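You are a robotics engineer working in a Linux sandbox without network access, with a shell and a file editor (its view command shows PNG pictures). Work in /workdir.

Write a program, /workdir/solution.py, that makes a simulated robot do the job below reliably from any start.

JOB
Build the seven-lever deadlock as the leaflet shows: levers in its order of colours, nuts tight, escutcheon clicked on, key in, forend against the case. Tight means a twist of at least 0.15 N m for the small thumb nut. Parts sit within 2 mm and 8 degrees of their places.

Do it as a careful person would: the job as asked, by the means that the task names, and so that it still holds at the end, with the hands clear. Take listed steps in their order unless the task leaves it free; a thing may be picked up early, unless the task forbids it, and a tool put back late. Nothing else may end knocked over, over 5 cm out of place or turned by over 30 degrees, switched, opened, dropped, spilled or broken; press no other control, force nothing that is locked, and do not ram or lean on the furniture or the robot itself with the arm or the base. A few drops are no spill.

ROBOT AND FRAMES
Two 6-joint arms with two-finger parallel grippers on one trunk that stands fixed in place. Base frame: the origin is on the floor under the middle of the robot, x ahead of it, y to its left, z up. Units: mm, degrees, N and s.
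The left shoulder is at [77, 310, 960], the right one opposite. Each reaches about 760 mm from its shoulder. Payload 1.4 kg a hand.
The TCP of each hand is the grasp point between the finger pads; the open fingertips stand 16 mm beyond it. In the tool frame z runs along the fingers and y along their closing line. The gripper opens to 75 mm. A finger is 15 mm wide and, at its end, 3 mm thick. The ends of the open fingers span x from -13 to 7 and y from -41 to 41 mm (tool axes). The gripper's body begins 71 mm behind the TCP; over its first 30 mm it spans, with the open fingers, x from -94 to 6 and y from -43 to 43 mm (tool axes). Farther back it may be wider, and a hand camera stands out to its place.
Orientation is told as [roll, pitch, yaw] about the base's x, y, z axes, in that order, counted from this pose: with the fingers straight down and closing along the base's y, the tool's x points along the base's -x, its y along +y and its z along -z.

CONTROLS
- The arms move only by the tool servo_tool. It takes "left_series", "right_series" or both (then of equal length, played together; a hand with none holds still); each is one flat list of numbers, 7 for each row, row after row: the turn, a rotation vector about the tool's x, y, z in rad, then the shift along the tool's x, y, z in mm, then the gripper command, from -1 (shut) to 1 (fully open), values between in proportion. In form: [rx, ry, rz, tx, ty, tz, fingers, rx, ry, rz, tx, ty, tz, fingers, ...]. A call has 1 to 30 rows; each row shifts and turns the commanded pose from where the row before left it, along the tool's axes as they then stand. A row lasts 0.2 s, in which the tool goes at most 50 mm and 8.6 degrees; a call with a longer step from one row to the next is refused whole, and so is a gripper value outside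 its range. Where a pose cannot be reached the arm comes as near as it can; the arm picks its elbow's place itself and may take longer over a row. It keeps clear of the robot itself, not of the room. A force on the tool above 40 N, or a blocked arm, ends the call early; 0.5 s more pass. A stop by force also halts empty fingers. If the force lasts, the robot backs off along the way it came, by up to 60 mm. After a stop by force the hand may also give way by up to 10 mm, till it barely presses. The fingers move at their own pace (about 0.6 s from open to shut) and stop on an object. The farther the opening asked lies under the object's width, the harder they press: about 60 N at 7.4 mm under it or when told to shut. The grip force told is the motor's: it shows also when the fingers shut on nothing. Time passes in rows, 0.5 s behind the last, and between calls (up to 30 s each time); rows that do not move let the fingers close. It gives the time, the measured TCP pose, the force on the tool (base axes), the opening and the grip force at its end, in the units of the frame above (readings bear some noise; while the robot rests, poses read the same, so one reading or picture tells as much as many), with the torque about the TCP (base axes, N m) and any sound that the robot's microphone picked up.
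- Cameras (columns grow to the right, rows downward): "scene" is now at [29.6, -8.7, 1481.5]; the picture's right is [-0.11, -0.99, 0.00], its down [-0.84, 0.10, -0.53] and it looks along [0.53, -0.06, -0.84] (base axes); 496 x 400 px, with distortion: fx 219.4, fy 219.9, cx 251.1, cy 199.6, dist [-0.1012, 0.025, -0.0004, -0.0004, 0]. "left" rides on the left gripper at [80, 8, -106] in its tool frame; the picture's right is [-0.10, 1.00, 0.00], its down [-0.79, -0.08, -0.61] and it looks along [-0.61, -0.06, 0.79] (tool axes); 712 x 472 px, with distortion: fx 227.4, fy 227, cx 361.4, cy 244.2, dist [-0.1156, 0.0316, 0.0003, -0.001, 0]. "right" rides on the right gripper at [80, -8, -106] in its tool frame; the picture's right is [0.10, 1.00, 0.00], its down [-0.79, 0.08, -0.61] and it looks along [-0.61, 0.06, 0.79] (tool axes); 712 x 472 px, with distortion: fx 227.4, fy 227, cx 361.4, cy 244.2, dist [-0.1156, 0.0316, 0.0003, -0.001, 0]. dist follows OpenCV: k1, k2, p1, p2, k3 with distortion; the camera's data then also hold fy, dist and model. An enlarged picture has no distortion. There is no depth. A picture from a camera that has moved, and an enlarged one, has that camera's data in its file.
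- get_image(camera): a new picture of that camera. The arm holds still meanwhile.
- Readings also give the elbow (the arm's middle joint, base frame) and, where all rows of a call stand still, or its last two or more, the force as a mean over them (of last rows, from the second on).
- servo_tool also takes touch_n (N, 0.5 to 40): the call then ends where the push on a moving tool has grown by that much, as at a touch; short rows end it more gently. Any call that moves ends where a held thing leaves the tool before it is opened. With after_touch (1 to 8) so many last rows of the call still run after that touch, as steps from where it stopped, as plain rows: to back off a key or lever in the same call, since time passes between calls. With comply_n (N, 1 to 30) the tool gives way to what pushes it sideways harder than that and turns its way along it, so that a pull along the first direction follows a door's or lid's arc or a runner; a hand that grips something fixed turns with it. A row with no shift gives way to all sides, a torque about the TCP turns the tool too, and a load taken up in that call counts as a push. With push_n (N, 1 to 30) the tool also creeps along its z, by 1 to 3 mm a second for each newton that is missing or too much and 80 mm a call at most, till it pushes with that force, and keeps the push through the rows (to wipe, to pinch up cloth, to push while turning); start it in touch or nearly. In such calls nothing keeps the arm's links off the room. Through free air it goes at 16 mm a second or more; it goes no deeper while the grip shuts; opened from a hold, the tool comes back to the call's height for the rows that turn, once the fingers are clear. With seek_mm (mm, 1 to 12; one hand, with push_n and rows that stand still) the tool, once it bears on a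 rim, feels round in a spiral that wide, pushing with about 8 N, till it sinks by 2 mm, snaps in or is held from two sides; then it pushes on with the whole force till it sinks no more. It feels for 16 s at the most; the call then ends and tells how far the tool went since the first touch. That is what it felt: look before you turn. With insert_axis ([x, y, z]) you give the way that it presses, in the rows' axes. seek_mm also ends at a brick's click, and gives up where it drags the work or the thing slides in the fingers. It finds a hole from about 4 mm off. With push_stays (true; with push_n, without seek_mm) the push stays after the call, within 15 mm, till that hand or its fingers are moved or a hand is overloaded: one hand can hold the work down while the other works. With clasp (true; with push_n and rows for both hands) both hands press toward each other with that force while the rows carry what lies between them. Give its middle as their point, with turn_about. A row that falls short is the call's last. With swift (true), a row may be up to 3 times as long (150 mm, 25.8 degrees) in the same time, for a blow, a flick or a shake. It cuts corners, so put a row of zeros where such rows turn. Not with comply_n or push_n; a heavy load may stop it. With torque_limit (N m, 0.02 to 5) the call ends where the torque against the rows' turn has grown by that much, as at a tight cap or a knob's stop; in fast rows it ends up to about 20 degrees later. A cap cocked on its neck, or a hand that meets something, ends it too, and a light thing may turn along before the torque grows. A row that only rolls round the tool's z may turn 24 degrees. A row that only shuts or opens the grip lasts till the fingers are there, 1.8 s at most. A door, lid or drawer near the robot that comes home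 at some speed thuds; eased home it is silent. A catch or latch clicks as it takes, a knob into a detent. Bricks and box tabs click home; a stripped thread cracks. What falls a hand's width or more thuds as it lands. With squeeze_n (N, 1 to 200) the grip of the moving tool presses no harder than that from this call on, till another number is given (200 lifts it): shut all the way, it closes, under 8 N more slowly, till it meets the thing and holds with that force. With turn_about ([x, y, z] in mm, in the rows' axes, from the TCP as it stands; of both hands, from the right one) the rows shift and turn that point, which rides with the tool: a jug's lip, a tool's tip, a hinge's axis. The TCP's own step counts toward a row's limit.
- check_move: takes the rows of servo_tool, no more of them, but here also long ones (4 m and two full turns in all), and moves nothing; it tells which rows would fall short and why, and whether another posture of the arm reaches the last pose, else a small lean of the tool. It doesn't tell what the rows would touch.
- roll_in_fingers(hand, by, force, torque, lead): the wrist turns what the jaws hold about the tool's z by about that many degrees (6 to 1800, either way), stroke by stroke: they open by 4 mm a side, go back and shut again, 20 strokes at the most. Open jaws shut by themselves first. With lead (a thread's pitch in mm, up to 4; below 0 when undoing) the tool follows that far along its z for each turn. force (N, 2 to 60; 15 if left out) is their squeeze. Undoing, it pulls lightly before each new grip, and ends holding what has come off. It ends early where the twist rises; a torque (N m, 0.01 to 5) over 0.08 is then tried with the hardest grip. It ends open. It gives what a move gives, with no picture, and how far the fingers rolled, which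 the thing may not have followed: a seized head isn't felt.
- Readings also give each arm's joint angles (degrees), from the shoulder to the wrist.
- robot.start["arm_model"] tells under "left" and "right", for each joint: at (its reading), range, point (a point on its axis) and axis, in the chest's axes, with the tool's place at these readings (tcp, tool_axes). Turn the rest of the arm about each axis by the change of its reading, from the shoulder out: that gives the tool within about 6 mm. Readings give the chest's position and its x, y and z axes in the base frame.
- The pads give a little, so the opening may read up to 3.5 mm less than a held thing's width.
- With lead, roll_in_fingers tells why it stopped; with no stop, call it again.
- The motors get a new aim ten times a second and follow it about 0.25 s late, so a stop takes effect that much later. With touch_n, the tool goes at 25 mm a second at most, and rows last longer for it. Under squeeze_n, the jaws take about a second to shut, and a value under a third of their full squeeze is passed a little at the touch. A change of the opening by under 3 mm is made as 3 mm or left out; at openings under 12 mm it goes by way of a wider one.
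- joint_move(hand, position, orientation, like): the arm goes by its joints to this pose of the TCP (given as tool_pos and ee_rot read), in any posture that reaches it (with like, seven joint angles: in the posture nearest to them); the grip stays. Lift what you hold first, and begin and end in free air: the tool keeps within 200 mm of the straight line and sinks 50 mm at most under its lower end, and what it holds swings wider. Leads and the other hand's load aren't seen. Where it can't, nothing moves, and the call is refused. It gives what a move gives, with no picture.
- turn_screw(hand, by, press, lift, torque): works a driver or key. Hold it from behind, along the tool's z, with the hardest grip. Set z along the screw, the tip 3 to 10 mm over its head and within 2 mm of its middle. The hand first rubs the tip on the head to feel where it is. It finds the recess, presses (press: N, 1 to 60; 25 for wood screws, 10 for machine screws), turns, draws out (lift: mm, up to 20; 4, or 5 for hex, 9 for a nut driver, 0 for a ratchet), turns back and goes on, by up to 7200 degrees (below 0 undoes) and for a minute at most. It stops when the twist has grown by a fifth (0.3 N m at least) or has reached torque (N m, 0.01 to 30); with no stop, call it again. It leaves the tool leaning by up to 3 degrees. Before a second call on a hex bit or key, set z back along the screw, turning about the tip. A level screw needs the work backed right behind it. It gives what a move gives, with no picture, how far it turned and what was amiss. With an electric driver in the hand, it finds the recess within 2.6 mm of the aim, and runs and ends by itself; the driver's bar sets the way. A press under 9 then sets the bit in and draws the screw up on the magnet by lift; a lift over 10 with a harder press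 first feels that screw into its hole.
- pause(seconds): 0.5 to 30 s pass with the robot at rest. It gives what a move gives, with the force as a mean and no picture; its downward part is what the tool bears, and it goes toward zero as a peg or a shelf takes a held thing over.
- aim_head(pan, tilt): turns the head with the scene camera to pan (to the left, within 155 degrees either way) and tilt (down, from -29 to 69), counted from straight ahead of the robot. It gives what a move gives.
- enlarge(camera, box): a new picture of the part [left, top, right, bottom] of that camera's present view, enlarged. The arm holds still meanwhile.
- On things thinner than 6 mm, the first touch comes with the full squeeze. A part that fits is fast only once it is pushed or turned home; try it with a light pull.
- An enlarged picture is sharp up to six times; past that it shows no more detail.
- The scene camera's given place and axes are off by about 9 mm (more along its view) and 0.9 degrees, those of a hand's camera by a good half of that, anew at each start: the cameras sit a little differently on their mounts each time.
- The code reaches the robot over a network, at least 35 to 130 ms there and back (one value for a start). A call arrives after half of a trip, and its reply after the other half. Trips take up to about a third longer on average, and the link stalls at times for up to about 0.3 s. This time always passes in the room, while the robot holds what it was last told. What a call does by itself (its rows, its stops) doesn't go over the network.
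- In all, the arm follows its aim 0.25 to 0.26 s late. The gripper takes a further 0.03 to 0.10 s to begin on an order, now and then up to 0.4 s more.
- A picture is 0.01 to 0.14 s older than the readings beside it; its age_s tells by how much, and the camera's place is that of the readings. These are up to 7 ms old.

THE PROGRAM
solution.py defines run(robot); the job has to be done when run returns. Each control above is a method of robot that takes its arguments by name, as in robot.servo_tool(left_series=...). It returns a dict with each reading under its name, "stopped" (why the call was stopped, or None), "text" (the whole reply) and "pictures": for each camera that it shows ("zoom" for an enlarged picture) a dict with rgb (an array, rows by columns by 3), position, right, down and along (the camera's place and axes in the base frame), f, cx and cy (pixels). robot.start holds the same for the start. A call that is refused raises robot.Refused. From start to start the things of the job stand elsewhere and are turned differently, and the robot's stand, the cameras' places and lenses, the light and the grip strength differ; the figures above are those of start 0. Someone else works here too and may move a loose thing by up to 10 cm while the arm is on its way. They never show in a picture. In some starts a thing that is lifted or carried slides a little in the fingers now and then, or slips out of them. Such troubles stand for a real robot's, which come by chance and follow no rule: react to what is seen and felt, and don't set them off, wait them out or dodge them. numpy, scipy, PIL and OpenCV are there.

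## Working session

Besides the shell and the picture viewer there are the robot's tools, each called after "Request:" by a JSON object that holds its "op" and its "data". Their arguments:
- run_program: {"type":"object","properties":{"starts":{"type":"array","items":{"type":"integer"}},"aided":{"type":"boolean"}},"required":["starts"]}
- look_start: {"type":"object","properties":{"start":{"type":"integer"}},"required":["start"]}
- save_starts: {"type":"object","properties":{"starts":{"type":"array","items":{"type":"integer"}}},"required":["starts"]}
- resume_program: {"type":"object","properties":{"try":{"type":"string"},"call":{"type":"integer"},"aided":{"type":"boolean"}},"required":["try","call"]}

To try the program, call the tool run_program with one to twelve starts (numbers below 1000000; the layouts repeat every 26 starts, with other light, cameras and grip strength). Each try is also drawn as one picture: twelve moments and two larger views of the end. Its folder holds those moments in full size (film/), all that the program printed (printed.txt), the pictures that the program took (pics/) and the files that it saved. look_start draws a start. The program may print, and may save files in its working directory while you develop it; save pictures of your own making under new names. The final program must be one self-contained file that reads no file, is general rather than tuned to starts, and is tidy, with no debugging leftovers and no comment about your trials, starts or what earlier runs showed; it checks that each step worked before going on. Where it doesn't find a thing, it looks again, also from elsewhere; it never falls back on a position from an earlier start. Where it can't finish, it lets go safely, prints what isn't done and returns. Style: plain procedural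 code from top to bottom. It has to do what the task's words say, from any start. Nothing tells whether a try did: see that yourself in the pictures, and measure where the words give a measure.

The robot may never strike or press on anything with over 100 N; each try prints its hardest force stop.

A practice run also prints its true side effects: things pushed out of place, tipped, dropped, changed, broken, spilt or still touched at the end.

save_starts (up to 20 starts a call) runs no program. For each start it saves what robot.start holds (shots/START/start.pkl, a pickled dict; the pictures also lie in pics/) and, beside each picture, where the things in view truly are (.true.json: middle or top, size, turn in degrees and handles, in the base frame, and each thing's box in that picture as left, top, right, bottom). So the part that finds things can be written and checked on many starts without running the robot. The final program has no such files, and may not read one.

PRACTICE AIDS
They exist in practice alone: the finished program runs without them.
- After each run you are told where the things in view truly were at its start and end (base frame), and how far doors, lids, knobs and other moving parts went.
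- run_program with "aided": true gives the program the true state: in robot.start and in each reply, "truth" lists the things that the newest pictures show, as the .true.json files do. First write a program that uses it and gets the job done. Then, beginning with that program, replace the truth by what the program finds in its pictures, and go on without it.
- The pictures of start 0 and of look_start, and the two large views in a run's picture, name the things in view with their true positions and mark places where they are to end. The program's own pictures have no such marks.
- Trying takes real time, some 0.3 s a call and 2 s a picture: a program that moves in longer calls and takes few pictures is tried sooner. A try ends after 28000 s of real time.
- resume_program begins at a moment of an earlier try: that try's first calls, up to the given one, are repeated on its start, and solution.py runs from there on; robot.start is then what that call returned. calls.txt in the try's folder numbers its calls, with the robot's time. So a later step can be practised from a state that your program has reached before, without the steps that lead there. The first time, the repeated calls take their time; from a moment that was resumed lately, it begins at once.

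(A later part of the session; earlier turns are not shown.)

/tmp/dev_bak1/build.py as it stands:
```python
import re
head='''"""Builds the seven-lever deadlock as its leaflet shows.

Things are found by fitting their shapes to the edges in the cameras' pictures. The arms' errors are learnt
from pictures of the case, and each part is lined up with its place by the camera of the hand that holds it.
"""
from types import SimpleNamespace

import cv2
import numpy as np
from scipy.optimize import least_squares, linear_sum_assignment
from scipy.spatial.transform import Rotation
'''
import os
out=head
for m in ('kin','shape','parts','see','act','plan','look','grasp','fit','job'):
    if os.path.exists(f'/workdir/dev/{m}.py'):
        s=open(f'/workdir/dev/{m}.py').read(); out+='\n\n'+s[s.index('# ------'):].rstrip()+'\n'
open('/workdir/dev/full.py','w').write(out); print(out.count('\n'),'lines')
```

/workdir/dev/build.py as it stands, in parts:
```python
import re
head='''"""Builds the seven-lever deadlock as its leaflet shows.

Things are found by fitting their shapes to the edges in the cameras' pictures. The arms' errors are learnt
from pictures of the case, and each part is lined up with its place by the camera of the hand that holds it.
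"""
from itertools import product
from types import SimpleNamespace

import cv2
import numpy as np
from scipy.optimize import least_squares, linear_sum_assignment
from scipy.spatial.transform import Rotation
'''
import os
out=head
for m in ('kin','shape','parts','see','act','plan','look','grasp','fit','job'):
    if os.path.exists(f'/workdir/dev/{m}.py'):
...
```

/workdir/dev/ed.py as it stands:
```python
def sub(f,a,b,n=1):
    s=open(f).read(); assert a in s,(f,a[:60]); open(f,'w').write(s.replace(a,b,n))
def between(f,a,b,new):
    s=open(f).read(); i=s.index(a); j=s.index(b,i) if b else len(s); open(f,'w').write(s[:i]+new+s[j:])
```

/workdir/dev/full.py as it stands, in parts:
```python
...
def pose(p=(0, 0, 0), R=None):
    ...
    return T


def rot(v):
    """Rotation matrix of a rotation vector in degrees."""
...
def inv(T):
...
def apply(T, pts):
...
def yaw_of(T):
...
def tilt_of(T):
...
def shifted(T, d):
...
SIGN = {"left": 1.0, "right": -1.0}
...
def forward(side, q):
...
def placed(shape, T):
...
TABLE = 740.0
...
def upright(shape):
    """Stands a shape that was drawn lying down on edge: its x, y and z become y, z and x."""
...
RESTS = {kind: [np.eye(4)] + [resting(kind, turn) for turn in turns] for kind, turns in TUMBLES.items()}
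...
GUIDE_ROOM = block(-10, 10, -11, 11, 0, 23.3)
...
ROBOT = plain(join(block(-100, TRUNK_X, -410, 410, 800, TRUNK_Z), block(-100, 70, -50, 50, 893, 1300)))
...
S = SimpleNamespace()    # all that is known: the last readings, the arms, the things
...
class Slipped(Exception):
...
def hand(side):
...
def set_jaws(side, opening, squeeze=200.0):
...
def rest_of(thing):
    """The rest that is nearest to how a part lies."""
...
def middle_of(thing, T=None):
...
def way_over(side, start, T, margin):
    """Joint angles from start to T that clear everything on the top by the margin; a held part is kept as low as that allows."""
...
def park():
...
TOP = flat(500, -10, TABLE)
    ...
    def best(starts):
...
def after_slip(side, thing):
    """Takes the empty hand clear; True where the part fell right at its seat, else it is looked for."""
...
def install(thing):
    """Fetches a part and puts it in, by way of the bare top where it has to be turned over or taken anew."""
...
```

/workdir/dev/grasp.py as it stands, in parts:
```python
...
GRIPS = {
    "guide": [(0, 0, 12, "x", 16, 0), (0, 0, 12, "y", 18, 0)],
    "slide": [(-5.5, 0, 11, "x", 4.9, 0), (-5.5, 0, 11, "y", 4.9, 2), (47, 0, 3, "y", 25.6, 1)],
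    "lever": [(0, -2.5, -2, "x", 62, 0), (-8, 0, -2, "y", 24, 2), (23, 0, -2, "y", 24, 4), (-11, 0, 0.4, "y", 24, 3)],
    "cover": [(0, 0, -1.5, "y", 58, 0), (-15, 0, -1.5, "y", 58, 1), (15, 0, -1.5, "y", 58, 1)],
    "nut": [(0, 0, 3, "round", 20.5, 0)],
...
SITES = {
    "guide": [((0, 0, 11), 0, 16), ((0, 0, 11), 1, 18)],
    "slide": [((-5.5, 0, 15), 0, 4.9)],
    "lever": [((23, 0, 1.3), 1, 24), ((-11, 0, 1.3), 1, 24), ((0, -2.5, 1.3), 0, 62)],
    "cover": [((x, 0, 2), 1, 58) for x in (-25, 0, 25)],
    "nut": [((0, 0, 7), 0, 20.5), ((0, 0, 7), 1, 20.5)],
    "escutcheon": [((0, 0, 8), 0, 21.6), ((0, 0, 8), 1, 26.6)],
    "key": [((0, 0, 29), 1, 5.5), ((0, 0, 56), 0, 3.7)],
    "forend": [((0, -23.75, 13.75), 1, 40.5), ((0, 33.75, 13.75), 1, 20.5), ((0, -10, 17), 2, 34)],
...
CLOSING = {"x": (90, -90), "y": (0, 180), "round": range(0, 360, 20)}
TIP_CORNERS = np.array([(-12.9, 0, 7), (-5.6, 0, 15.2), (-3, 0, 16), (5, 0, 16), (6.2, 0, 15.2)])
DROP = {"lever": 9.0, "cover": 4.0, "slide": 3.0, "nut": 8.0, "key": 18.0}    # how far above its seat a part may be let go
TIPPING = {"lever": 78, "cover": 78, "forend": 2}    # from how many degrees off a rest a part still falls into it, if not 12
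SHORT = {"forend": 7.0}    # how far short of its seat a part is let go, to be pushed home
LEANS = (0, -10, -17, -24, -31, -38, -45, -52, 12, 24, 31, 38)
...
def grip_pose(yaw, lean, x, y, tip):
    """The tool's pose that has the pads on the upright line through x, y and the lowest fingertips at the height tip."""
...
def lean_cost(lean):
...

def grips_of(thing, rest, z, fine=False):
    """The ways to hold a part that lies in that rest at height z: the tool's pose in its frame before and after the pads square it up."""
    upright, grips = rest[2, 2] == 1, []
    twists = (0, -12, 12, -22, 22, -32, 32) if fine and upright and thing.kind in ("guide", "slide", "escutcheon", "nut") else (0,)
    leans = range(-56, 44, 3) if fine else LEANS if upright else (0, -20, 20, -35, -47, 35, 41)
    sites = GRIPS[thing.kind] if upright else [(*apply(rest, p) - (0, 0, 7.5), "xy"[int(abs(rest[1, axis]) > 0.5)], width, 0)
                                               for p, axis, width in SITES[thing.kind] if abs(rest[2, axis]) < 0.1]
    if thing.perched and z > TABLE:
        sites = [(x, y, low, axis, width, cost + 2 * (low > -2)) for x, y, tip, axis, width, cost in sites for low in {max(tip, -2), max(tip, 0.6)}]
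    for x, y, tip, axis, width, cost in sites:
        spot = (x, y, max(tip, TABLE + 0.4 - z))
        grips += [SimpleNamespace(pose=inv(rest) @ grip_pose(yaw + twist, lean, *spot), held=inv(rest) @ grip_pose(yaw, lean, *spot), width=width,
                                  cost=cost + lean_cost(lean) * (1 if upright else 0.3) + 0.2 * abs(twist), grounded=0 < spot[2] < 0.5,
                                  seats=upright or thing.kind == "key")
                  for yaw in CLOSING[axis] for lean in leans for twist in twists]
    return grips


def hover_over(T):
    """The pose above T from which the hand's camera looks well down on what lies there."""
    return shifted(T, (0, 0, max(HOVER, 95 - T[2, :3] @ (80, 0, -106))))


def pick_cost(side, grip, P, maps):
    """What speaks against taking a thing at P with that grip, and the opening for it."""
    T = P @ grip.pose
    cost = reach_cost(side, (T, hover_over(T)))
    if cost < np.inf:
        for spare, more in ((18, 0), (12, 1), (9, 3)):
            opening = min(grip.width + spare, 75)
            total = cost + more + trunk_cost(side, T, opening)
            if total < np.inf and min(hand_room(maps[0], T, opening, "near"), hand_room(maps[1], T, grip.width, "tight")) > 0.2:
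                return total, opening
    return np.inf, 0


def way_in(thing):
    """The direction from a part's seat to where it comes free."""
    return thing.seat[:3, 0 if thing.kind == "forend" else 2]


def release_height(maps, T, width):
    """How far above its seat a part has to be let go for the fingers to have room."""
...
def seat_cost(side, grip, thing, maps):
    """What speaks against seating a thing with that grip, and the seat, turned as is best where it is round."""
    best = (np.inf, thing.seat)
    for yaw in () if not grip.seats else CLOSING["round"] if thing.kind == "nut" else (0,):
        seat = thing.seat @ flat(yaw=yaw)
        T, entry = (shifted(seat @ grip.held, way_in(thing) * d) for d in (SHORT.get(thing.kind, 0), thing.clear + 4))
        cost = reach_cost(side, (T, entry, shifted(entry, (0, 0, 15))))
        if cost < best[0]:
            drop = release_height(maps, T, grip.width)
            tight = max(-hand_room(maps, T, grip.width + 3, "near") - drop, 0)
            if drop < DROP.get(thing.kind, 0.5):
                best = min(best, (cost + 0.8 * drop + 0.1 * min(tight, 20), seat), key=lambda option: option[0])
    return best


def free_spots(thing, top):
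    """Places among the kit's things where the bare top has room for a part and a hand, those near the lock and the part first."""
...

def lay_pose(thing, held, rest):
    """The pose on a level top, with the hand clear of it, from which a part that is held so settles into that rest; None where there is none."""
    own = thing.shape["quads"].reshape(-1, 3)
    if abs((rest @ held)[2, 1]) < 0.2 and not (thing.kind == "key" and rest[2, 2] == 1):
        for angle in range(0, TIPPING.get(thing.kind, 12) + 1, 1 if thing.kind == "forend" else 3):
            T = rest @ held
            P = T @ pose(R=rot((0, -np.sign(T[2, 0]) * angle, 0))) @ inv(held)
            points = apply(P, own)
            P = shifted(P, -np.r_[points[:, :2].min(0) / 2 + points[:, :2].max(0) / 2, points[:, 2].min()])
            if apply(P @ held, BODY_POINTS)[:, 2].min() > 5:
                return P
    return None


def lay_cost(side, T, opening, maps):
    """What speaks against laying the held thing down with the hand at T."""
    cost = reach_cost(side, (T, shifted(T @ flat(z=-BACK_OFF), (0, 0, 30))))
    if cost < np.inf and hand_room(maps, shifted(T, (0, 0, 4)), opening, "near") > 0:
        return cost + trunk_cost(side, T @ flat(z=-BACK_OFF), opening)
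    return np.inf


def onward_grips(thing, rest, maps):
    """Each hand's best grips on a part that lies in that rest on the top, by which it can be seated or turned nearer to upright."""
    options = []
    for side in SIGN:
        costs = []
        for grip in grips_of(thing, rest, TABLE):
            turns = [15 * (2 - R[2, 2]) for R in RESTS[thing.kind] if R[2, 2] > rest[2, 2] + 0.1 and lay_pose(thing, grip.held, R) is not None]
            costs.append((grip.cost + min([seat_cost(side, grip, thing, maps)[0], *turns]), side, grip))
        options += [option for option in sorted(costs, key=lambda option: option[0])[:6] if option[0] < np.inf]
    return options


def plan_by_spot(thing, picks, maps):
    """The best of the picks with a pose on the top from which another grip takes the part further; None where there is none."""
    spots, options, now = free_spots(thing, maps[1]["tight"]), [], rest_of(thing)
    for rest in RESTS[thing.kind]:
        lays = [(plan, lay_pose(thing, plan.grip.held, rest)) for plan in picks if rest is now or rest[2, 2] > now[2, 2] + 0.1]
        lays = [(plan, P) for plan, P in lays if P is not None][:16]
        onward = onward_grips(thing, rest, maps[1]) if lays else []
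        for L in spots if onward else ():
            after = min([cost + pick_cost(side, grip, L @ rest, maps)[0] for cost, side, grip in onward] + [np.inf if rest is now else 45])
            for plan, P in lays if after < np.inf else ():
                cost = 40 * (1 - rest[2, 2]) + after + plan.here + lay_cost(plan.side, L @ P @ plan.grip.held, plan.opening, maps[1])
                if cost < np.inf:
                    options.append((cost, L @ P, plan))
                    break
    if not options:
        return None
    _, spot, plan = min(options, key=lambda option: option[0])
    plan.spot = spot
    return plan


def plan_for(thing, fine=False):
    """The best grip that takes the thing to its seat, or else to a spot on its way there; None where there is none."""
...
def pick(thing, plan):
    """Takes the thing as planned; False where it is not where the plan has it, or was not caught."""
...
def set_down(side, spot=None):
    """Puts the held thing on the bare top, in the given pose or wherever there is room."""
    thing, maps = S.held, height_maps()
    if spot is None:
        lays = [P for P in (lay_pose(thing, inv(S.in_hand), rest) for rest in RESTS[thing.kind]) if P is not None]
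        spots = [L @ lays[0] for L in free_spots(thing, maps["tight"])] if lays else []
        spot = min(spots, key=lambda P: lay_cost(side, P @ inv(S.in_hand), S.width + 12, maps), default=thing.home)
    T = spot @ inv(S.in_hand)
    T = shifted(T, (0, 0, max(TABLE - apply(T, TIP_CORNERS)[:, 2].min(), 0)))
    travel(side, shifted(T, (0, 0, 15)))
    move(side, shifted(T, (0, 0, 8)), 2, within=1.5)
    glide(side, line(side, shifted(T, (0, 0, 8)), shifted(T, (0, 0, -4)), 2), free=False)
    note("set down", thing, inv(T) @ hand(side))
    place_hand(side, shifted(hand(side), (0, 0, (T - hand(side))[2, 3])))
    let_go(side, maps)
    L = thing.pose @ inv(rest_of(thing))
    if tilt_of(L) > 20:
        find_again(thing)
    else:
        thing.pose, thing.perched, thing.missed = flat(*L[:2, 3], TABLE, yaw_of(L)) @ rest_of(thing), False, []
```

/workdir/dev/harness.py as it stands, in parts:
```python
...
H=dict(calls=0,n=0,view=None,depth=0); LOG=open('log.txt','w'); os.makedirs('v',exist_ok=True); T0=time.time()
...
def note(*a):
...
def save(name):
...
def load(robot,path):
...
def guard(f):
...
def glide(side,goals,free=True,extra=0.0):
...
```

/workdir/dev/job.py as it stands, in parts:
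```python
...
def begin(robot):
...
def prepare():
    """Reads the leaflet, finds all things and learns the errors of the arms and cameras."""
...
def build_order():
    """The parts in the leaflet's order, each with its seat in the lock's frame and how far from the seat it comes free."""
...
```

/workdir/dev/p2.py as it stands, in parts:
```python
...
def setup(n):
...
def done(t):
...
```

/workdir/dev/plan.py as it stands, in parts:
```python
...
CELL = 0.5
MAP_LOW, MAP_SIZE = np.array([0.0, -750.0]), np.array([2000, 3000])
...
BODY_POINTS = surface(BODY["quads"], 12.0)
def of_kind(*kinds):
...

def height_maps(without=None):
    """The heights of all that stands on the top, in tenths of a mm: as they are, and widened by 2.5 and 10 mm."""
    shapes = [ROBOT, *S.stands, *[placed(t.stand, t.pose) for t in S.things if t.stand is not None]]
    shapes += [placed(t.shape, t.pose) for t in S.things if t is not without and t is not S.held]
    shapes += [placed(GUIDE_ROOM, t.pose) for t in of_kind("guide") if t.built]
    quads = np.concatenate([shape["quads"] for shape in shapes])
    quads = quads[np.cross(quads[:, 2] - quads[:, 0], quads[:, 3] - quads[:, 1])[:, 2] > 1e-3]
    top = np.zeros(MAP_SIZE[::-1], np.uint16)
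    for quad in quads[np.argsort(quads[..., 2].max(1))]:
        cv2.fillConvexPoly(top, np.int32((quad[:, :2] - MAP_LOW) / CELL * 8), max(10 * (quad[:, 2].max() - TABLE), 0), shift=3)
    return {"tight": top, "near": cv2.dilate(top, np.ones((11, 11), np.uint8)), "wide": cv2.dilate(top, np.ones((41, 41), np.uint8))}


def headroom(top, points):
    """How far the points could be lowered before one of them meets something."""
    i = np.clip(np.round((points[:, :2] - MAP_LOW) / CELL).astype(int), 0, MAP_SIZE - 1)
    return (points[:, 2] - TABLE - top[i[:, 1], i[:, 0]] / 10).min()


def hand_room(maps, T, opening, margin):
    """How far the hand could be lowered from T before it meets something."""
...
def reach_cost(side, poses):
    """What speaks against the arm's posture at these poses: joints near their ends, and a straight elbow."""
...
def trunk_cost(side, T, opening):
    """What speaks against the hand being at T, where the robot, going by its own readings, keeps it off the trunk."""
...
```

```bash
cd /workdir/dev; cat > e.py <<'E'
from ed import *
between('plan.py','def height_maps(','def headroom(','''def maps_of(shapes):
    """The heights of shapes over the top, in tenths of a mm: as they are, and widened by 2.5 and 10 mm."""
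    quads = np.concatenate([shape["quads"] for shape in shapes])
    quads = quads[np.cross(quads[:, 2] - quads[:, 0], quads[:, 3] - quads[:, 1])[:, 2] > 1e-3]
    for _ in range(8):
        steep = np.abs(quads[:, [0, 3], 2] - quads[:, [1, 2], 2]).max(1) > 1.5
        a, b, c, d = quads[steep].transpose(1, 0, 2)
        halves = [np.stack([a, (a + b) / 2, (c + d) / 2, d], 1), np.stack([(a + b) / 2, b, c, (c + d) / 2], 1)]
        quads = np.roll(np.concatenate([quads[~steep], *halves]), 1, 1)
    top = np.zeros(MAP_SIZE[::-1], np.uint16)
    for quad in quads[np.argsort(quads[..., 2].max(1))]:
        cv2.fillConvexPoly(top, np.int32((quad[:, :2] - MAP_LOW) / CELL * 8), max(10 * (quad[:, 2].max() - TABLE), 0), shift=3)
    return {"tight": top, "near": cv2.dilate(top, np.ones((11, 11), np.uint8)), "wide": cv2.dilate(top, np.ones((41, 41), np.uint8))}


def height_maps(without=None):
    """The heights of all that stands on the top."""
    shapes = [ROBOT, *S.stands, *[placed(t.stand, t.pose) for t in S.things if t.stand is not None]]
    shapes += [placed(t.shape, t.pose) for t in S.things if t is not without and t is not S.held]
    return maps_of(shapes + [placed(GUIDE_ROOM, t.pose) for t in of_kind("guide") if t.built])


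''')
between('grasp.py','def pick_cost(','def way_in(','''def openings(grip, T, maps):
    """The openings with which the fingers have room round a part, each with a cost."""
    for spare, cost in ((18, 0), (12, 1), (9, 3), (26, 1)):
        if min(hand_room(maps[0], T, min(grip.width + spare, 75), "near"), hand_room(maps[1], T, grip.width, "tight")) > 0.2:
            yield cost, min(grip.width + spare, 75)


def pick_cost(side, grip, P, maps):
    """What speaks against taking a thing at P with that grip, and the opening for it."""
    T = P @ grip.pose
    cost = reach_cost(side, (T, hover_over(T)))
    for more, opening in openings(grip, T, maps) if cost < np.inf else ():
        if trunk_cost(side, T, opening) < np.inf:
            return cost + more + trunk_cost(side, T, opening), opening
    return np.inf, 0


''')
between('grasp.py','def lay_pose(','def lay_cost(','''def lay_pose(thing, held, width, rest):
    """The pose on a level top, with the hand clear of it, from which a part that is held so settles into that rest; None where there is none."""
    own, axis = thing.shape["quads"].reshape(-1, 3), np.cross((rest @ held)[:3, 2], (0, 0, -1))
    tips = np.concatenate([TIP_CORNERS + (0, sign * (width / 2 + 7), 0) for sign in (-1, 1)])
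    for angle in range(TIPPING.get(thing.kind, 12) + 1) if thing.kind != "key" or rest[2, 2] < 1 else ():
        P = pose(R=rot(angle * axis / (np.linalg.norm(axis) + 1e-6))) @ rest
        points = apply(P, own)
        P = shifted(P, -np.r_[points[:, :2].min(0) / 2 + points[:, :2].max(0) / 2, points[:, 2].min()])
        if apply(P @ held, BODY_POINTS)[:, 2].min() > 5 and apply(P @ held, tips)[:, 2].min() > -3.5:
            return P
    return None


''')
between('grasp.py','def onward_grips(','def plan_by_spot(','''def onward_grips(thing, rest, maps):
    """Each hand's best grips on a part that lies in that rest on the top, by which it can be seated or turned nearer to upright."""
    alone = (maps_of([placed(thing.shape, TOP @ rest)]), maps_of([ROBOT]))
    grips = [grip for grip in grips_of(thing, rest, TABLE) if any(openings(grip, TOP @ rest @ grip.pose, alone))]
    better = [R for R in RESTS[thing.kind] if R[2, 2] > rest[2, 2] + 0.1]
    turns = [[15 * (2 - R[2, 2]) for R in better if lay_pose(thing, grip.held, grip.width, R) is not None] for grip in grips]
    options = []
    for side in SIGN:
        costs = [(grip.cost + min([seat_cost(side, grip, thing, maps)[0], *turn]), side, grip) for grip, turn in zip(grips, turns)]
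        options += [option for option in sorted(costs, key=lambda option: option[0])[:6] if option[0] < np.inf]
    return options


''')
sub('grasp.py','''lay_pose(thing, plan.grip.held, rest)) for plan in picks if rest is now or rest[2, 2] > now[2, 2] + 0.1]''','''lay_pose(thing, plan.grip.held, plan.grip.width, rest)) for plan in picks if gain > -0.1]''')
sub('grasp.py','''    for rest in RESTS[thing.kind]:
        lays = [(plan''','''    for rest in RESTS[thing.kind]:
        gain = rest[2, 2] - now[2, 2]
        lays = [(plan''')
sub('grasp.py','[np.inf if rest is now else 45]','[35 if gain > 0.1 else np.inf]')
sub('grasp.py','cost = 40 * (1 - rest[2, 2]) + after + plan.here','cost = after - 40 * gain + plan.here')
sub('grasp.py','lay_pose(thing, inv(S.in_hand), rest)','lay_pose(thing, inv(S.in_hand), S.width, rest)')
sub('grasp.py','"cover": 78, "forend": 2}','"cover": 78, "key": 70, "forend": 2}')
sub('grasp.py','''[((0, 0, 29), 1, 5.5), ((0, 0, 56), 0, 3.7)]''','''[((0, 0, 29), 1, 5.5), ((0, 0, 57), 0, 3.7)]''')
sub('grasp.py','''[((-5.5, 0, 15), 0, 4.9)]''','''[((-5.5, 0, 17), 0, 4.9), ((38.1, 0, 10), 0, 30.75), ((38, 0, 6.6), 2, 13.3)]''')
E
python3 e.py; python3 build.py; timeout 550 python3 p3.py 1 7 slide key
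```

```text
2183 lines
9 slide 3 [382. -95.]: NONE 5s
1 key 1 [514. -76.]: r -20>-20 up0 off0 [ 450. -120.]; l -47>seat 43 4s
18 slide 1 [ 430. -145.]: l -47>43 up1 off0 [390. -90.]; r -24>seat -24 15s
2 key 3 [502. -58.]: r -20>-0 up0 off23 [ 271. -212.]; r 20>20 up0 off0 [270. -60.]; r 0>0 up0 off0 [ 330. -180.]; r 35>seat -55 10s
9 slide 4 [ 357. -107.]: NONE 1s
17 key 3 [ 532. -130.]: r -38>-0 up0 off27 [ 330. -149.]; r -20>-20 up0 off0 [360. -60.]; r 35>seat -55 15s
14 slide 3 [ 384. -100.]: NONE 1s
10 key 3 [614. -99.]: NONE 0s
15 slide 2 [519. 176.]: l 0>0 up0 off0 [330.  30.]; l 35>-52 up1 off3 [330.   0.]; l -17>seat -17 18s
15 key 1 [529. -67.]: r -20>-20 up0 off0 [360.   0.]; l 35>seat -55 4s
17 slide 4 [ 275. -133.]: NONE 1s
11 key 1 [ 473. -135.]: r 0>0 up0 off0 [330.  60.]; l 0>0 up0 off0 [300.  90.]; l 35>seat -55 5s
19 slide 1 [633. -94.]: NONE 1s
8 key 2 [555. -43.]: NONE 1s
```

```bash
cd /workdir/dev; cat > e.py <<'E'
from ed import *
sub('grasp.py','''[((-5.5, 0, 17), 0, 4.9), ((38.1, 0, 10), 0, 30.75), ((38, 0, 6.6), 2, 13.3)]''','''[((-5.5, 0, 17), 0, 4.9), ((38, 0, 6.6), 2, 13.3)]''')
sub('grasp.py','''[((0, 0, 29), 1, 5.5), ((0, 0, 57), 0, 3.7)]''','''[((0, 0, 29), 1, 5.5), ((0, 0, 59), 1, 25.6), ((0, 0, 57), 0, 3.7)]''')
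between('grasp.py','def grips_of(','def hover_over(','''def sites_of(thing, rest):
    """Where a part that lies in that rest can be held, as in GRIPS."""
    if rest[2, 2] == 1:
        return GRIPS[thing.kind]
    return [(*apply(rest, point) - (0, 0, 7.5), "xy"[int(abs(rest[1, axis]) > 0.5)], width, 2 * k)
            for k, (point, axis, width) in enumerate(SITES[thing.kind]) if abs(rest[2, axis]) < 0.1]


def grips_of(thing, rest, z, fine=False):
    """The ways to hold a part that lies in that rest at height z: the tool's pose in its frame before and after the pads square it up."""
    upright, grips = rest[2, 2] == 1, []
    twists = (0, -12, 12, -22, 22, -32, 32) if fine and (not upright or thing.kind in ("guide", "slide", "escutcheon", "nut")) else (0,)
    leans = range(-56, 44, 3) if fine else LEANS if upright else (0, -20, 20, -35, -47, 35, 41)
    own = None if upright else maps_of([placed(thing.shape, TOP @ rest)])
    for x, y, tip, axis, width, cost in sites_of(thing, rest):
        tips = {max(tip, TABLE + 0.4 - z)} if z < TABLE + 0.1 or not thing.perched else {max(tip, -2), max(tip, 0.6)}
        for low, yaw, lean in product(tips, CLOSING[axis], leans):
            held = grip_pose(yaw, lean, x, y, low)
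            if upright or hand_room(own, TOP @ held, width + 1.5, "tight") > 0:
                grips += [SimpleNamespace(pose=inv(rest) @ grip_pose(yaw + twist, lean, x, y, low), held=inv(rest) @ held, width=width,
                                          cost=cost + 2 * (low > min(tips)) + lean_cost(lean) * (1 if upright else 0.3) + 0.2 * abs(twist),
                                          grounded=0 < low < 0.5, seats=upright or thing.kind == "key") for twist in twists]
    return grips


''')
sub('grasp.py','''apply(P @ held, tips)[:, 2].min() > -3.5:''','''apply(P @ held, tips)[:, 2].min() > (-3.5 if abs(axis @ P[:3, :3] @ held[:3, 0]) < 0.3 else 0):''')
E
python3 e.py; python3 build.py; timeout 550 python3 p3.py 2 10 key forend
```

```text
2190 lines
16 key 1 [571. -89.]: r -20>-20 up0 off0 [330. -30.]; l 20>seat -70 5s
10 forend 1 [ 538. -109.]: r -20>-20 up0 off0 [390. -30.]; r 0>-0 up0 off0 [360. -30.]; l -0>-0 up0 off0 [390. -30.]; r -0>-0 up0 off0 [420. -60.]; r -47>43 up1 off0 [390. -90.]; r -17>seat -17 46s
8 key 2 [516. -60.]: r 20>seat -70 1s
13 forend 2 [578. -88.]: r -35>-35 up0 off0 [450. -90.]; r 0>0 up0 off0 [480. -90.]; r -47>43 up1 off0 [450. -90.]; r -10>seat -10 34s
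2 key 3 [431. -17.]: NONE 2s
17 forend 2 [ 527. -264.]: r -47>43 up1 off0 [ 360. -120.]; r 0>seat 0 24s
7 key 2 [ 439. -184.]: r -35>-35 up0 off0 [ 330. -120.]; r 20>seat -70 8s
13 forend 2 [511. -55.]: r -47>43 up1 off0 [450. -90.]; r -10>seat -10 17s
7 key 2 [ 446. -186.]: r -35>-35 up0 off0 [ 330. -120.]; r 20>seat -70 9s
15 forend 1 [ 669. -212.]: r -47>-47 up0 off0 [360.   0.]; l -0>-0 up0 off0 [360. -30.]; l -47>43 up1 off0 [330.   0.]; r -10>seat -10 39s
4 key 2 [514. -16.]: r -20>-20 up0 off0 [390. -90.]; r 20>seat -70 5s
9 forend 1 [ 500. -172.]: r -47>43 up1 off0 [ 330. -120.]; r 0>seat 0 22s
8 key 1 [528. -41.]: r -20>-20 up0 off0 [360.  30.]; l 35>seat -55 10s
9 forend 2 [ 537. -224.]: r 0>0 up0 off0 [360. -60.]; r -47>43 up1 off0 [360. -90.]; r 0>seat 0 26s
19 key 3 [ 573. -109.]: r -35>0 up0 off21 [420. -92.]; l 20>seat -70 2s
9 forend 2 [ 490. -241.]: r 0>0 up0 off0 [360. -60.]; r -47>43 up1 off0 [360. -90.]; r 0>seat 0 27s
10 key 3 [612. -92.]: r -35>-0 up0 off44 [418.  -1.]; l 20>seat -70 3s
12 forend 2 [563. -52.]: r -20>-20 up0 off0 [360. -30.]; r -47>43 up1 off0 [360. -30.]; r -10>seat -10 8s
18 key 1 [ 622. -135.]: r -35>-35 up0 off0 [390. -90.]; l 20>seat -70 1s
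16 forend 2 [ 504. -130.]: r 0>0 up0 off0 [360. -60.]; r -47>43 up1 off0 [360. -90.]; r 0>seat 0 5s
```

```bash
cd /workdir/dev; cat > e.py <<'E'
from ed import *
sub('grasp.py','''> (-3.5 if abs(axis @ P[:3, :3] @ held[:3, 0]) < 0.3 else 0):''','''> (-3.5 if abs((P @ held)[2, 1]) < 0.3 else 0):''')
sub('plan.py','''    return {"tight": top, "near": cv2.dilate(top, np.ones((11, 11), np.uint8)), "wide"''','''    disc = cv2.getStructuringElement(cv2.MORPH_ELLIPSE, (11, 11))
    return {"tight": top, "near": cv2.dilate(top, disc), "wide"''')
sub('grasp.py','''        cost = reach_cost(side, (T, entry, shifted(entry, (0, 0, 15))))
''','''        cost = reach_cost(side, (T, entry, shifted(entry, (0, 0, 15)))) + max(-camera_rise(T), 0)
''')
sub('grasp.py','''def hover_over(T):''','''def camera_rise(T):
    """How much higher than the fingers at T the hand's camera is."""
    return T[2, :3] @ (80, 0, -106)


def hover_over(T):''')
sub('grasp.py','95 - T[2, :3] @ (80, 0, -106))','95 - camera_rise(T))')
E
python3 e.py; python3 build.py; timeout 550 python3 p3.py 2 10 key forend
```

```text
2196 lines
16 key 1 [571. -89.]: r -20>-20 up0 off0 [ 330. -210.]; l 35>seat -55 1s
10 forend 1 [ 538. -109.]: r -35>-35 up0 off0 [360. -30.]; r -47>43 up1 off0 [390. -90.]; r -17>seat -17 7s
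8 key 2 [516. -60.]: r 20>seat -70 0s
13 forend 2 [578. -88.]: r -47>-47 up0 off0 [450. -90.]; l -47>43 up1 off0 [ 480. -150.]; r -10>seat -10 8s
2 key 3 [431. -17.]: NONE 1s
17 forend 2 [ 527. -264.]: r -47>43 up1 off0 [ 360. -120.]; r 0>seat 0 6s
7 key 2 [ 439. -184.]: r -20>-20 up0 off0 [ 330. -120.]; r 35>seat -55 3s
13 forend 2 [511. -55.]: r -47>43 up1 off0 [450. -90.]; r -10>seat -10 5s
7 key 2 [ 446. -186.]: r -20>-20 up0 off0 [ 330. -120.]; r 35>seat -55 3s
15 forend 1 [ 669. -212.]: r -47>-47 up0 off0 [360.   0.]; l -47>43 up1 off0 [330.   0.]; r -10>seat -10 9s
4 key 2 [512. -25.]: r -14>-14 up0 off0 [300.  30.]; r 35>seat -55 3s
7 forend 2 [ 556. -199.]: r -35>-35 up0 off0 [ 360. -150.]; r -47>43 up1 off0 [ 360. -150.]; r 0>seat 0 9s
6 key 3 [ 548. -121.]: r -17>10 up0 off46 [388. -60.]; r -35>seat 55 3s
10 forend 2 [536. -90.]: r -35>-35 up0 off0 [360. -30.]; l -47>43 up1 off0 [450. -90.]; r -17>seat -17 7s
14 key 1 [ 517. -147.]: r -20>-20 up0 off0 [360. -60.]; l 20>seat -70 1s
12 forend 1 [575. -49.]: r -35>-35 up0 off0 [360. -30.]; l -47>43 up1 off0 [360.   0.]; r -10>seat -10 7s
12 key 2 [573. -86.]: r -35>-35 up0 off0 [360.  30.]; r 35>seat -55 1s
18 forend 2 [ 540. -207.]: r -47>43 up1 off0 [ 390. -150.]; r -10>seat -10 4s
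10 key 1 [595. -89.]: r -35>-35 up0 off0 [420.   0.]; l -35>seat 55 2s
12 forend 2 [631. -79.]: r -35>-35 up0 off0 [360. -30.]; r -47>43 up1 off0 [360. -30.]; r -10>seat -10 7s
```

```bash
cd /workdir/dev; sed -i 's/"key": 18.0}/"key": 23.0}/' grasp.py; python3 build.py; cat > p4.py <<'E'
from p2 import *
F.note=lambda *a:None
for n in (16,8,7,2,12):
    O=setup(n); t=O[-2]
    for u in O[:-2]: done(u)
    m=F.height_maps(t)
    for k in (1,2):
        R=F.RESTS['key'][k]; print(n,k,end=': ')
        for g in F.grips_of(t,R,740):
            T=R@g.pose; ln=np.degrees(np.arctan2(T[2,0],-T[2,2])); sl=np.degrees(np.arctan2(g.pose[2,0],-g.pose[2,2]))
            if abs(sl)<60: print(f"w{g.width} {ln:.0f}>{sl:.0f} drop {F.release_height(m,t.seat@g.held,g.width):.0f}",*[f'{F.seat_cost(s,g,t,m)[0]:.0f}' for s in F.SIGN],end=' | ')
        print()
E
python3 p4.py
```

```text
2196 lines
16 1: w5.5 -35>55 drop 22 inf inf | w5.5 -47>43 drop 16 inf inf | w25.6 35>-55 drop 0 5 inf | w25.6 41>-49 drop 0 0 inf | w25.6 -35>55 drop 0 inf inf | w25.6 -47>43 drop 0 inf inf | 
16 2: w5.5 -35>55 drop 23 inf inf | w5.5 -47>43 drop 16 inf inf | w25.6 -35>55 drop 0 inf inf | w25.6 -47>43 drop 0 inf inf | w25.6 35>-55 drop 0 inf 5 | w25.6 41>-49 drop 0 inf 0 | 
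8 1: w5.5 -35>55 drop 22 20 inf | w5.5 -47>43 drop 16 15 inf | w25.6 35>-55 drop 0 5 inf | w25.6 41>-49 drop 0 0 inf | w25.6 -35>55 drop 0 2 inf | w25.6 -47>43 drop 0 2 inf | 
8 2: w5.5 -35>55 drop 23 inf inf | w5.5 -47>43 drop 16 inf inf | w25.6 -35>55 drop 0 inf inf | w25.6 -47>43 drop 0 inf inf | w25.6 35>-55 drop 0 inf 5 | w25.6 41>-49 drop 0 inf 0 | 
7 1: w5.5 -35>55 drop 22 inf inf | w5.5 -47>43 drop 16 inf inf | w25.6 35>-55 drop 0 5 inf | w25.6 41>-49 drop 0 0 inf | w25.6 -35>55 drop 0 inf inf | w25.6 -47>43 drop 0 inf inf | 
7 2: w5.5 -35>55 drop 23 inf inf | w5.5 -47>43 drop 16 inf inf | w25.6 -35>55 drop 0 inf inf | w25.6 -47>43 drop 0 inf inf | w25.6 35>-55 drop 0 inf 5 | w25.6 41>-49 drop 0 inf 0 | 
2 1: w5.5 -35>55 drop 22 20 inf | w5.5 -47>43 drop 16 15 inf | w25.6 35>-55 drop 0 5 inf | w25.6 41>-49 drop 0 0 inf | w25.6 -35>55 drop 0 2 inf | w25.6 -47>43 drop 0 2 inf | 
2 2: w5.5 -35>55 drop 23 inf inf | w5.5 -47>43 drop 16 inf inf | w25.6 -35>55 drop 0 inf inf | w25.6 -47>43 drop 0 inf inf | w25.6 35>-55 drop 0 inf 5 | w25.6 41>-49 drop 0 inf 0 | 
12 1: w5.5 -35>55 drop 22 20 inf | w5.5 -47>43 drop 16 15 inf | w25.6 35>-55 drop 0 5 inf | w25.6 41>-49 drop 0 0 inf | w25.6 -35>55 drop 0 2 inf | w25.6 -47>43 drop 0 2 inf | 
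12 2: w5.5 -35>55 drop 23 inf inf | w5.5 -47>43 drop 16 inf inf | w25.6 -35>55 drop 0 inf inf | w25.6 -47>43 drop 0 inf inf | w25.6 35>-55 drop 0 inf 5 | w25.6 41>-49 drop 0 inf 0 | 
```

```bash
cd /workdir/dev; cat > e.py <<'E'
from ed import *
sub('grasp.py',''' + max(-camera_rise(T), 0)
        if cost < best[0]:''',''' + max(-camera_rise(T), 0)
        if cost < best[0] and camera_rise(T) > -9:''')
E
python3 e.py; python3 build.py; cat > x2.py <<'E'
import sys; sys.path.insert(0,'/workdir/dev')
from harness import *
NM={'deadlock slide':'slide','key guide':'guide','keyhole escutcheon':'escutcheon','deadlock lever':'lever','small thumb nut':'nut','deadlock cover':'cover','deadlock key':'key','deadlock forend':'forend'}
LAY=pickle.load(open('/workdir/dev/layouts.pkl','rb'))
INJ=[]
_go=F.go_over
def go_over(side,T,margin):
    if INJ and S.held is not None and side==S.working and not S.arms[side].lost:
        where=INJ.pop(0); S.arms[side].offset=S.arms[side].usual; way=F.way_over(side,F.hand(side),T,margin)
        ps=np.array([(F.forward(side,q)@S.in_hand)[:2,3] for q in way]); d=np.linalg.norm(ps-ps[0 if where>=0 else -1],axis=1)
        k=int(np.argmin(abs(d-abs(where))))+1
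        F.glide(side,way[:k]); F.set_jaws(side,S.width+14); note('INJECT',S.held,where); S.arms[side].lost=True; raise F.Slipped
    return _go(side,T,margin)
F.go_over=go_over
def truth(kind): return json.dumps([(x['centre'],x['yaw'],x['tilt']) for x in S.now.get('truth') or [] if NM.get(x['name'])==kind and np.linalg.norm(np.array(x['centre'][:2])-H['at'][:2])<40])
_fa=F.find_again
def find_again(t):
    save('lost'); _fa(t); H['at']=F.middle_of(t); note('TRUTH',t,H['at'],F.yaw_of(t.pose),F.tilt_of(t.pose),truth(t.kind)); save('found')
F.find_again=find_again
def tumble(t,k):
    for _ in range(4):
        maps=(F.height_maps(),F.height_maps(t)); now=F.rest_of(t); opts=[]; spots=F.free_spots(t,maps[1]['tight'])
        for side in F.SIGN:
            for g in F.grips_of(t,now,(t.pose@F.inv(now))[2,3]):
                P=F.lay_pose(t,g.held,g.width,F.RESTS[t.kind][k]); c,o=F.pick_cost(side,g,t.pose,maps) if P is not None else (np.inf,0)
                if c<np.inf:
                    cc,L=min(((F.lay_cost(side,L@P@g.held,o,maps[1]),L) for L in spots),key=lambda x:x[0])
                    if cc<np.inf: opts.append((c+cc,F.SimpleNamespace(side=side,grip=g,opening=o,spot=L@P)))
        if not opts: note('no tumble',t,k); return
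        p=min(opts,key=lambda o:o[0])[1]; note('TUMBLE',t,k)
        try:
            if F.pick(t,p): F.set_down(p.side,p.spot); return
        except F.Slipped: F.after_slip(p.side,t); return
def right_only(t):
    for _ in range(8):
        if F.rest_of(t)[2,2]==1: F.find_again(t)
        if F.rest_of(t)[2,2]==1: return
        p=F.plan_for(t)
        if p is None: note('NO PLAN',t); return
        note('plan',t,p.side,p.grip.pose,p.here,p.there,p.opening,p.spot)
        try:
            if F.pick(t,p): F.set_down(p.side,p.spot)
        except F.Slipped: F.after_slip(p.side,t)
def attempt(f,*a):
    try: f(*a)
    except F.Stuck as e:
        note('STUCK',str(e)); print(e)
        if S.held: F.set_down(S.working)
    INJ.clear(); save('step')
def inst(t,*inj): INJ[:]=inj; F.install(t)
def jobA():
    o=F.of_kind; g=o('guide')[0]
    attempt(tumble,g,1); attempt(inst,g); attempt(inst,o('slide')[0],-40)
    k=o('key')[0]; k.clear=23.0; attempt(inst,k,70); attempt(inst,o('forend')[0],0,60)
    e=o('escutcheon')[0]; attempt(tumble,e,1); attempt(tumble,e,5); attempt(right_only,e)
    n=o('nut')[0]; attempt(tumble,n,1); attempt(tumble,n,2); attempt(right_only,n)
def jobB():
    O=S.order; F.install(O[0]); F.install(O[1])
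    inst(O[2],25,-15); save('l'); inst(O[3],-35,45); save('l'); tumble(O[4],1); inst(O[4]); save('l'); inst(O[5],-60,-1); save('l'); inst(O[6],12,-25); save('l'); inst(O[7],60); inst(O[8],-8); save('l'); inst(O[9],35,-25); save('c')
def job(robot):
    F.begin(robot); F.prepare(); S.order=F.build_order(); save('ready'); c=F.of_kind('case')[0].pose[:2,3]
    n=min(range(20),key=lambda n:np.linalg.norm(LAY[n]['case']-c)); print('layout',n)
    (jobB if n%2 else jobA)(); F.park()
run=guard(job)
E
cp x2.py ../solution.py; python3 - <<'E'
import pickle; L=pickle.load(open('layouts.pkl','rb')); print([(n,L[n]['case'].round().tolist()) for n in range(20)])
E
```

```text
2196 lines
Traceback (most recent call last):
  File "<stdin>", line 1, in <module>
AttributeError: 'tuple' object has no attribute 'round'. Did you mean: 'count'?
```

Request:
{"op": "run_program", "data": {"starts": [2,9], "aided": true}}

```text
start 2: the program ran to its end; ended at 1446 s after 410 calls; force stops 0; side effects: none; picture: runs/036_start2/film.png
truly, at the start (base frame, mm): deadlock slide middle [236.0, 73.0, 751.0], turned 13.0 degrees; key guide middle [347.0, -235.0, 751.0], turned 137.0 degrees; deadlock lever middle [267.0, 305.0, 759.0], turned -153.0 degrees; deadlock lever middle [421.0, 308.0, 759.0], turned 174.0 degrees; deadlock lever middle [217.0, 410.0, 759.0], turned -153.0 degrees; deadlock lever middle [415.0, 192.0, 759.0], turned 179.0 degrees; deadlock lever middle [292.0, 253.0, 759.0], turned -158.0 degrees; deadlock lever middle [242.0, 357.0, 759.0], turned -154.0 degrees; deadlock lever middle [418.0, 250.0, 759.0], turned 179.0 degrees; deadlock cover middle [373.0, -76.0, 760.0], turned -117.0 degrees; deadlock key middle [521.0, -131.0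, 781.0], turned -72.0 degrees; deadlock forend middle [527.0, -318.0, 763.0], turned -80.0 degrees; small thumb nut middle [197.0, -199.0, 745.0], turned 19.0 degrees; small thumb nut middle [438.0, -309.0, 745.0], turned 43.0 degrees; keyhole escutcheon middle [281.0, -250.0, 746.0], turned 85.0 degrees; short lever rest middle [418.0, 250.0, 749.0], turned -93.0 degrees
truly, at the end (base frame, mm): deadlock slide middle [395.0, 33.0, 776.0], turned -90.0 degrees; key guide middle [370.0, 49.0, 776.0], turned -90.0 degrees; deadlock lever middle [267.0, 305.0, 759.0], turned -153.0 degrees; deadlock lever middle [421.0, 308.0, 759.0], turned 174.0 degrees; deadlock lever middle [217.0, 410.0, 759.0], turned -153.0 degrees; deadlock lever middle [415.0, 192.0, 759.0], turned 179.0 degrees; deadlock lever middle [292.0, 253.0, 759.0], turned -158.0 degrees; deadlock lever middle [242.0, 357.0, 759.0], turned -154.0 degrees; deadlock lever middle [418.0, 250.0, 759.0], turned 179.0 degrees; deadlock cover middle [374.0, -68.0, 760.0], turned -113.0 degrees; deadlock key middle [431.0, -55.0, 743.0], turned -144.0 degrees; deadlock forend middle [385.0, -7.0, 774.0], turned -90.0 degrees; small thumb nut middle [197.0, -199.0, 745.0], turned 19.0 degrees; small thumb nut middle [254.0, -52.0, 745.0], turned -109.0 degrees; keyhole escutcheon middle [281.0, -250.0, 746.0], turned 85.0 degrees; latch plate middle [285.0, -611.0, 760.0], turned 3.0 degrees
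layout 2
no hand can take the key to its place

start 9: the program ran to its end; ended at 280 s after 132 calls; force stops 0; side effects: none; picture: runs/036_start9/film.png
truly, at the start (base frame, mm): deadlock slide middle [319.0, -170.0, 751.0], turned -66.0 degrees; key guide middle [523.0, -289.0, 751.0], turned -171.0 degrees; deadlock lever middle [366.0, 157.0, 759.0], turned -153.0 degrees; deadlock lever middle [519.0, 290.0, 759.0], turned 174.0 degrees; deadlock lever middle [318.0, 263.0, 759.0], turned -154.0 degrees; deadlock lever middle [514.0, 174.0, 759.0], turned 179.0 degrees; deadlock lever middle [390.0, 104.0, 759.0], turned -158.0 degrees; deadlock lever middle [342.0, 210.0, 759.0], turned -154.0 degrees; deadlock lever middle [517.0, 232.0, 759.0], turned 179.0 degrees; deadlock cover middle [437.0, -159.0, 760.0], turned -103.0 degrees; deadlock key middle [567.0, -145.0, 781.0], turned -116.0 degrees; deadlock forend middle [528.0, -374.0, 763.0], turned -70.0 degrees; small thumb nut middle [300.0, -310.0, 745.0], turned -30.0 degrees; small thumb nut middle [413.0, -416.0, 745.0], turned 143.0 degrees; keyhole escutcheon middle [601.0, -262.0, 746.0], turned 58.0 degrees; latch plate middle [385.0, -661.0, 760.0], turned 3.0 degrees
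truly, at the end (base frame, mm): deadlock slide middle [495.0, -19.0, 776.0], turned -90.0 degrees; key guide middle [470.0, -1.0, 776.0], turned -90.0 degrees; deadlock lever middle [392.0, 142.0, 759.0], turned -143.0 degrees; deadlock lever middle [519.0, 290.0, 759.0], turned 174.0 degrees; deadlock lever middle [318.0, 263.0, 759.0], turned -154.0 degrees; deadlock lever middle [514.0, 174.0, 759.0], turned 179.0 degrees; deadlock lever middle [390.0, 104.0, 759.0], turned -158.0 degrees; deadlock lever middle [342.0, 210.0, 759.0], turned -154.0 degrees; deadlock lever middle [517.0, 232.0, 759.0], turned 179.0 degrees; deadlock cover middle [437.0, -159.0, 760.0], turned -103.0 degrees; deadlock key middle [567.0, -145.0, 781.0], turned -116.0 degrees; deadlock forend middle [528.0, -374.0, 763.0], turned -70.0 degrees; small thumb nut middle [300.0, -310.0, 745.0], turned -30.0 degrees; small thumb nut middle [413.0, -416.0, 745.0], turned 143.0 degrees; keyhole escutcheon middle [601.0, -262.0, 746.0], turned 58.0 degrees; long lever rest middle [354.0, 183.0, 749.0], turned -65.0 degrees
layout 19
Traceback (most recent call last):
  File "/workdir/dev/harness.py", line 70, in run
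    try: f(robot)
         ~^^^^^^^
  File "solution.py", line 63, in job
    (jobB if n%2 else jobA)(); F.park()
    ~~~~~~~~~~~~~~~~~~~~~~~^^
  File "solution.py", line 59, in jobB
    inst(O[2],25,-15); save('l'); inst(O[3],-35,45); save('l'); tumble(O[4],1); inst(O[4]); save('l'); inst(O[5],-60,-1); save('l'); inst(O[6],12,-25); save('l'); inst(O[7],60); inst(O[8],-8); save('l'); inst(O[9],35,-25); save('c')
    ~~~~^^^^^^^^^^^^^
  File "solution.py", line 50, in inst
    def inst(t,*inj): INJ[:]=inj; F.install(t)
                                  ~~~~~~~~~^^^
  File "/workdir/dev/full.py", line 1994, in install
    raise Stuck(f"no hand can take the {thing.kind} to its place")
full.Stuck: no hand can take the lever to its place
```

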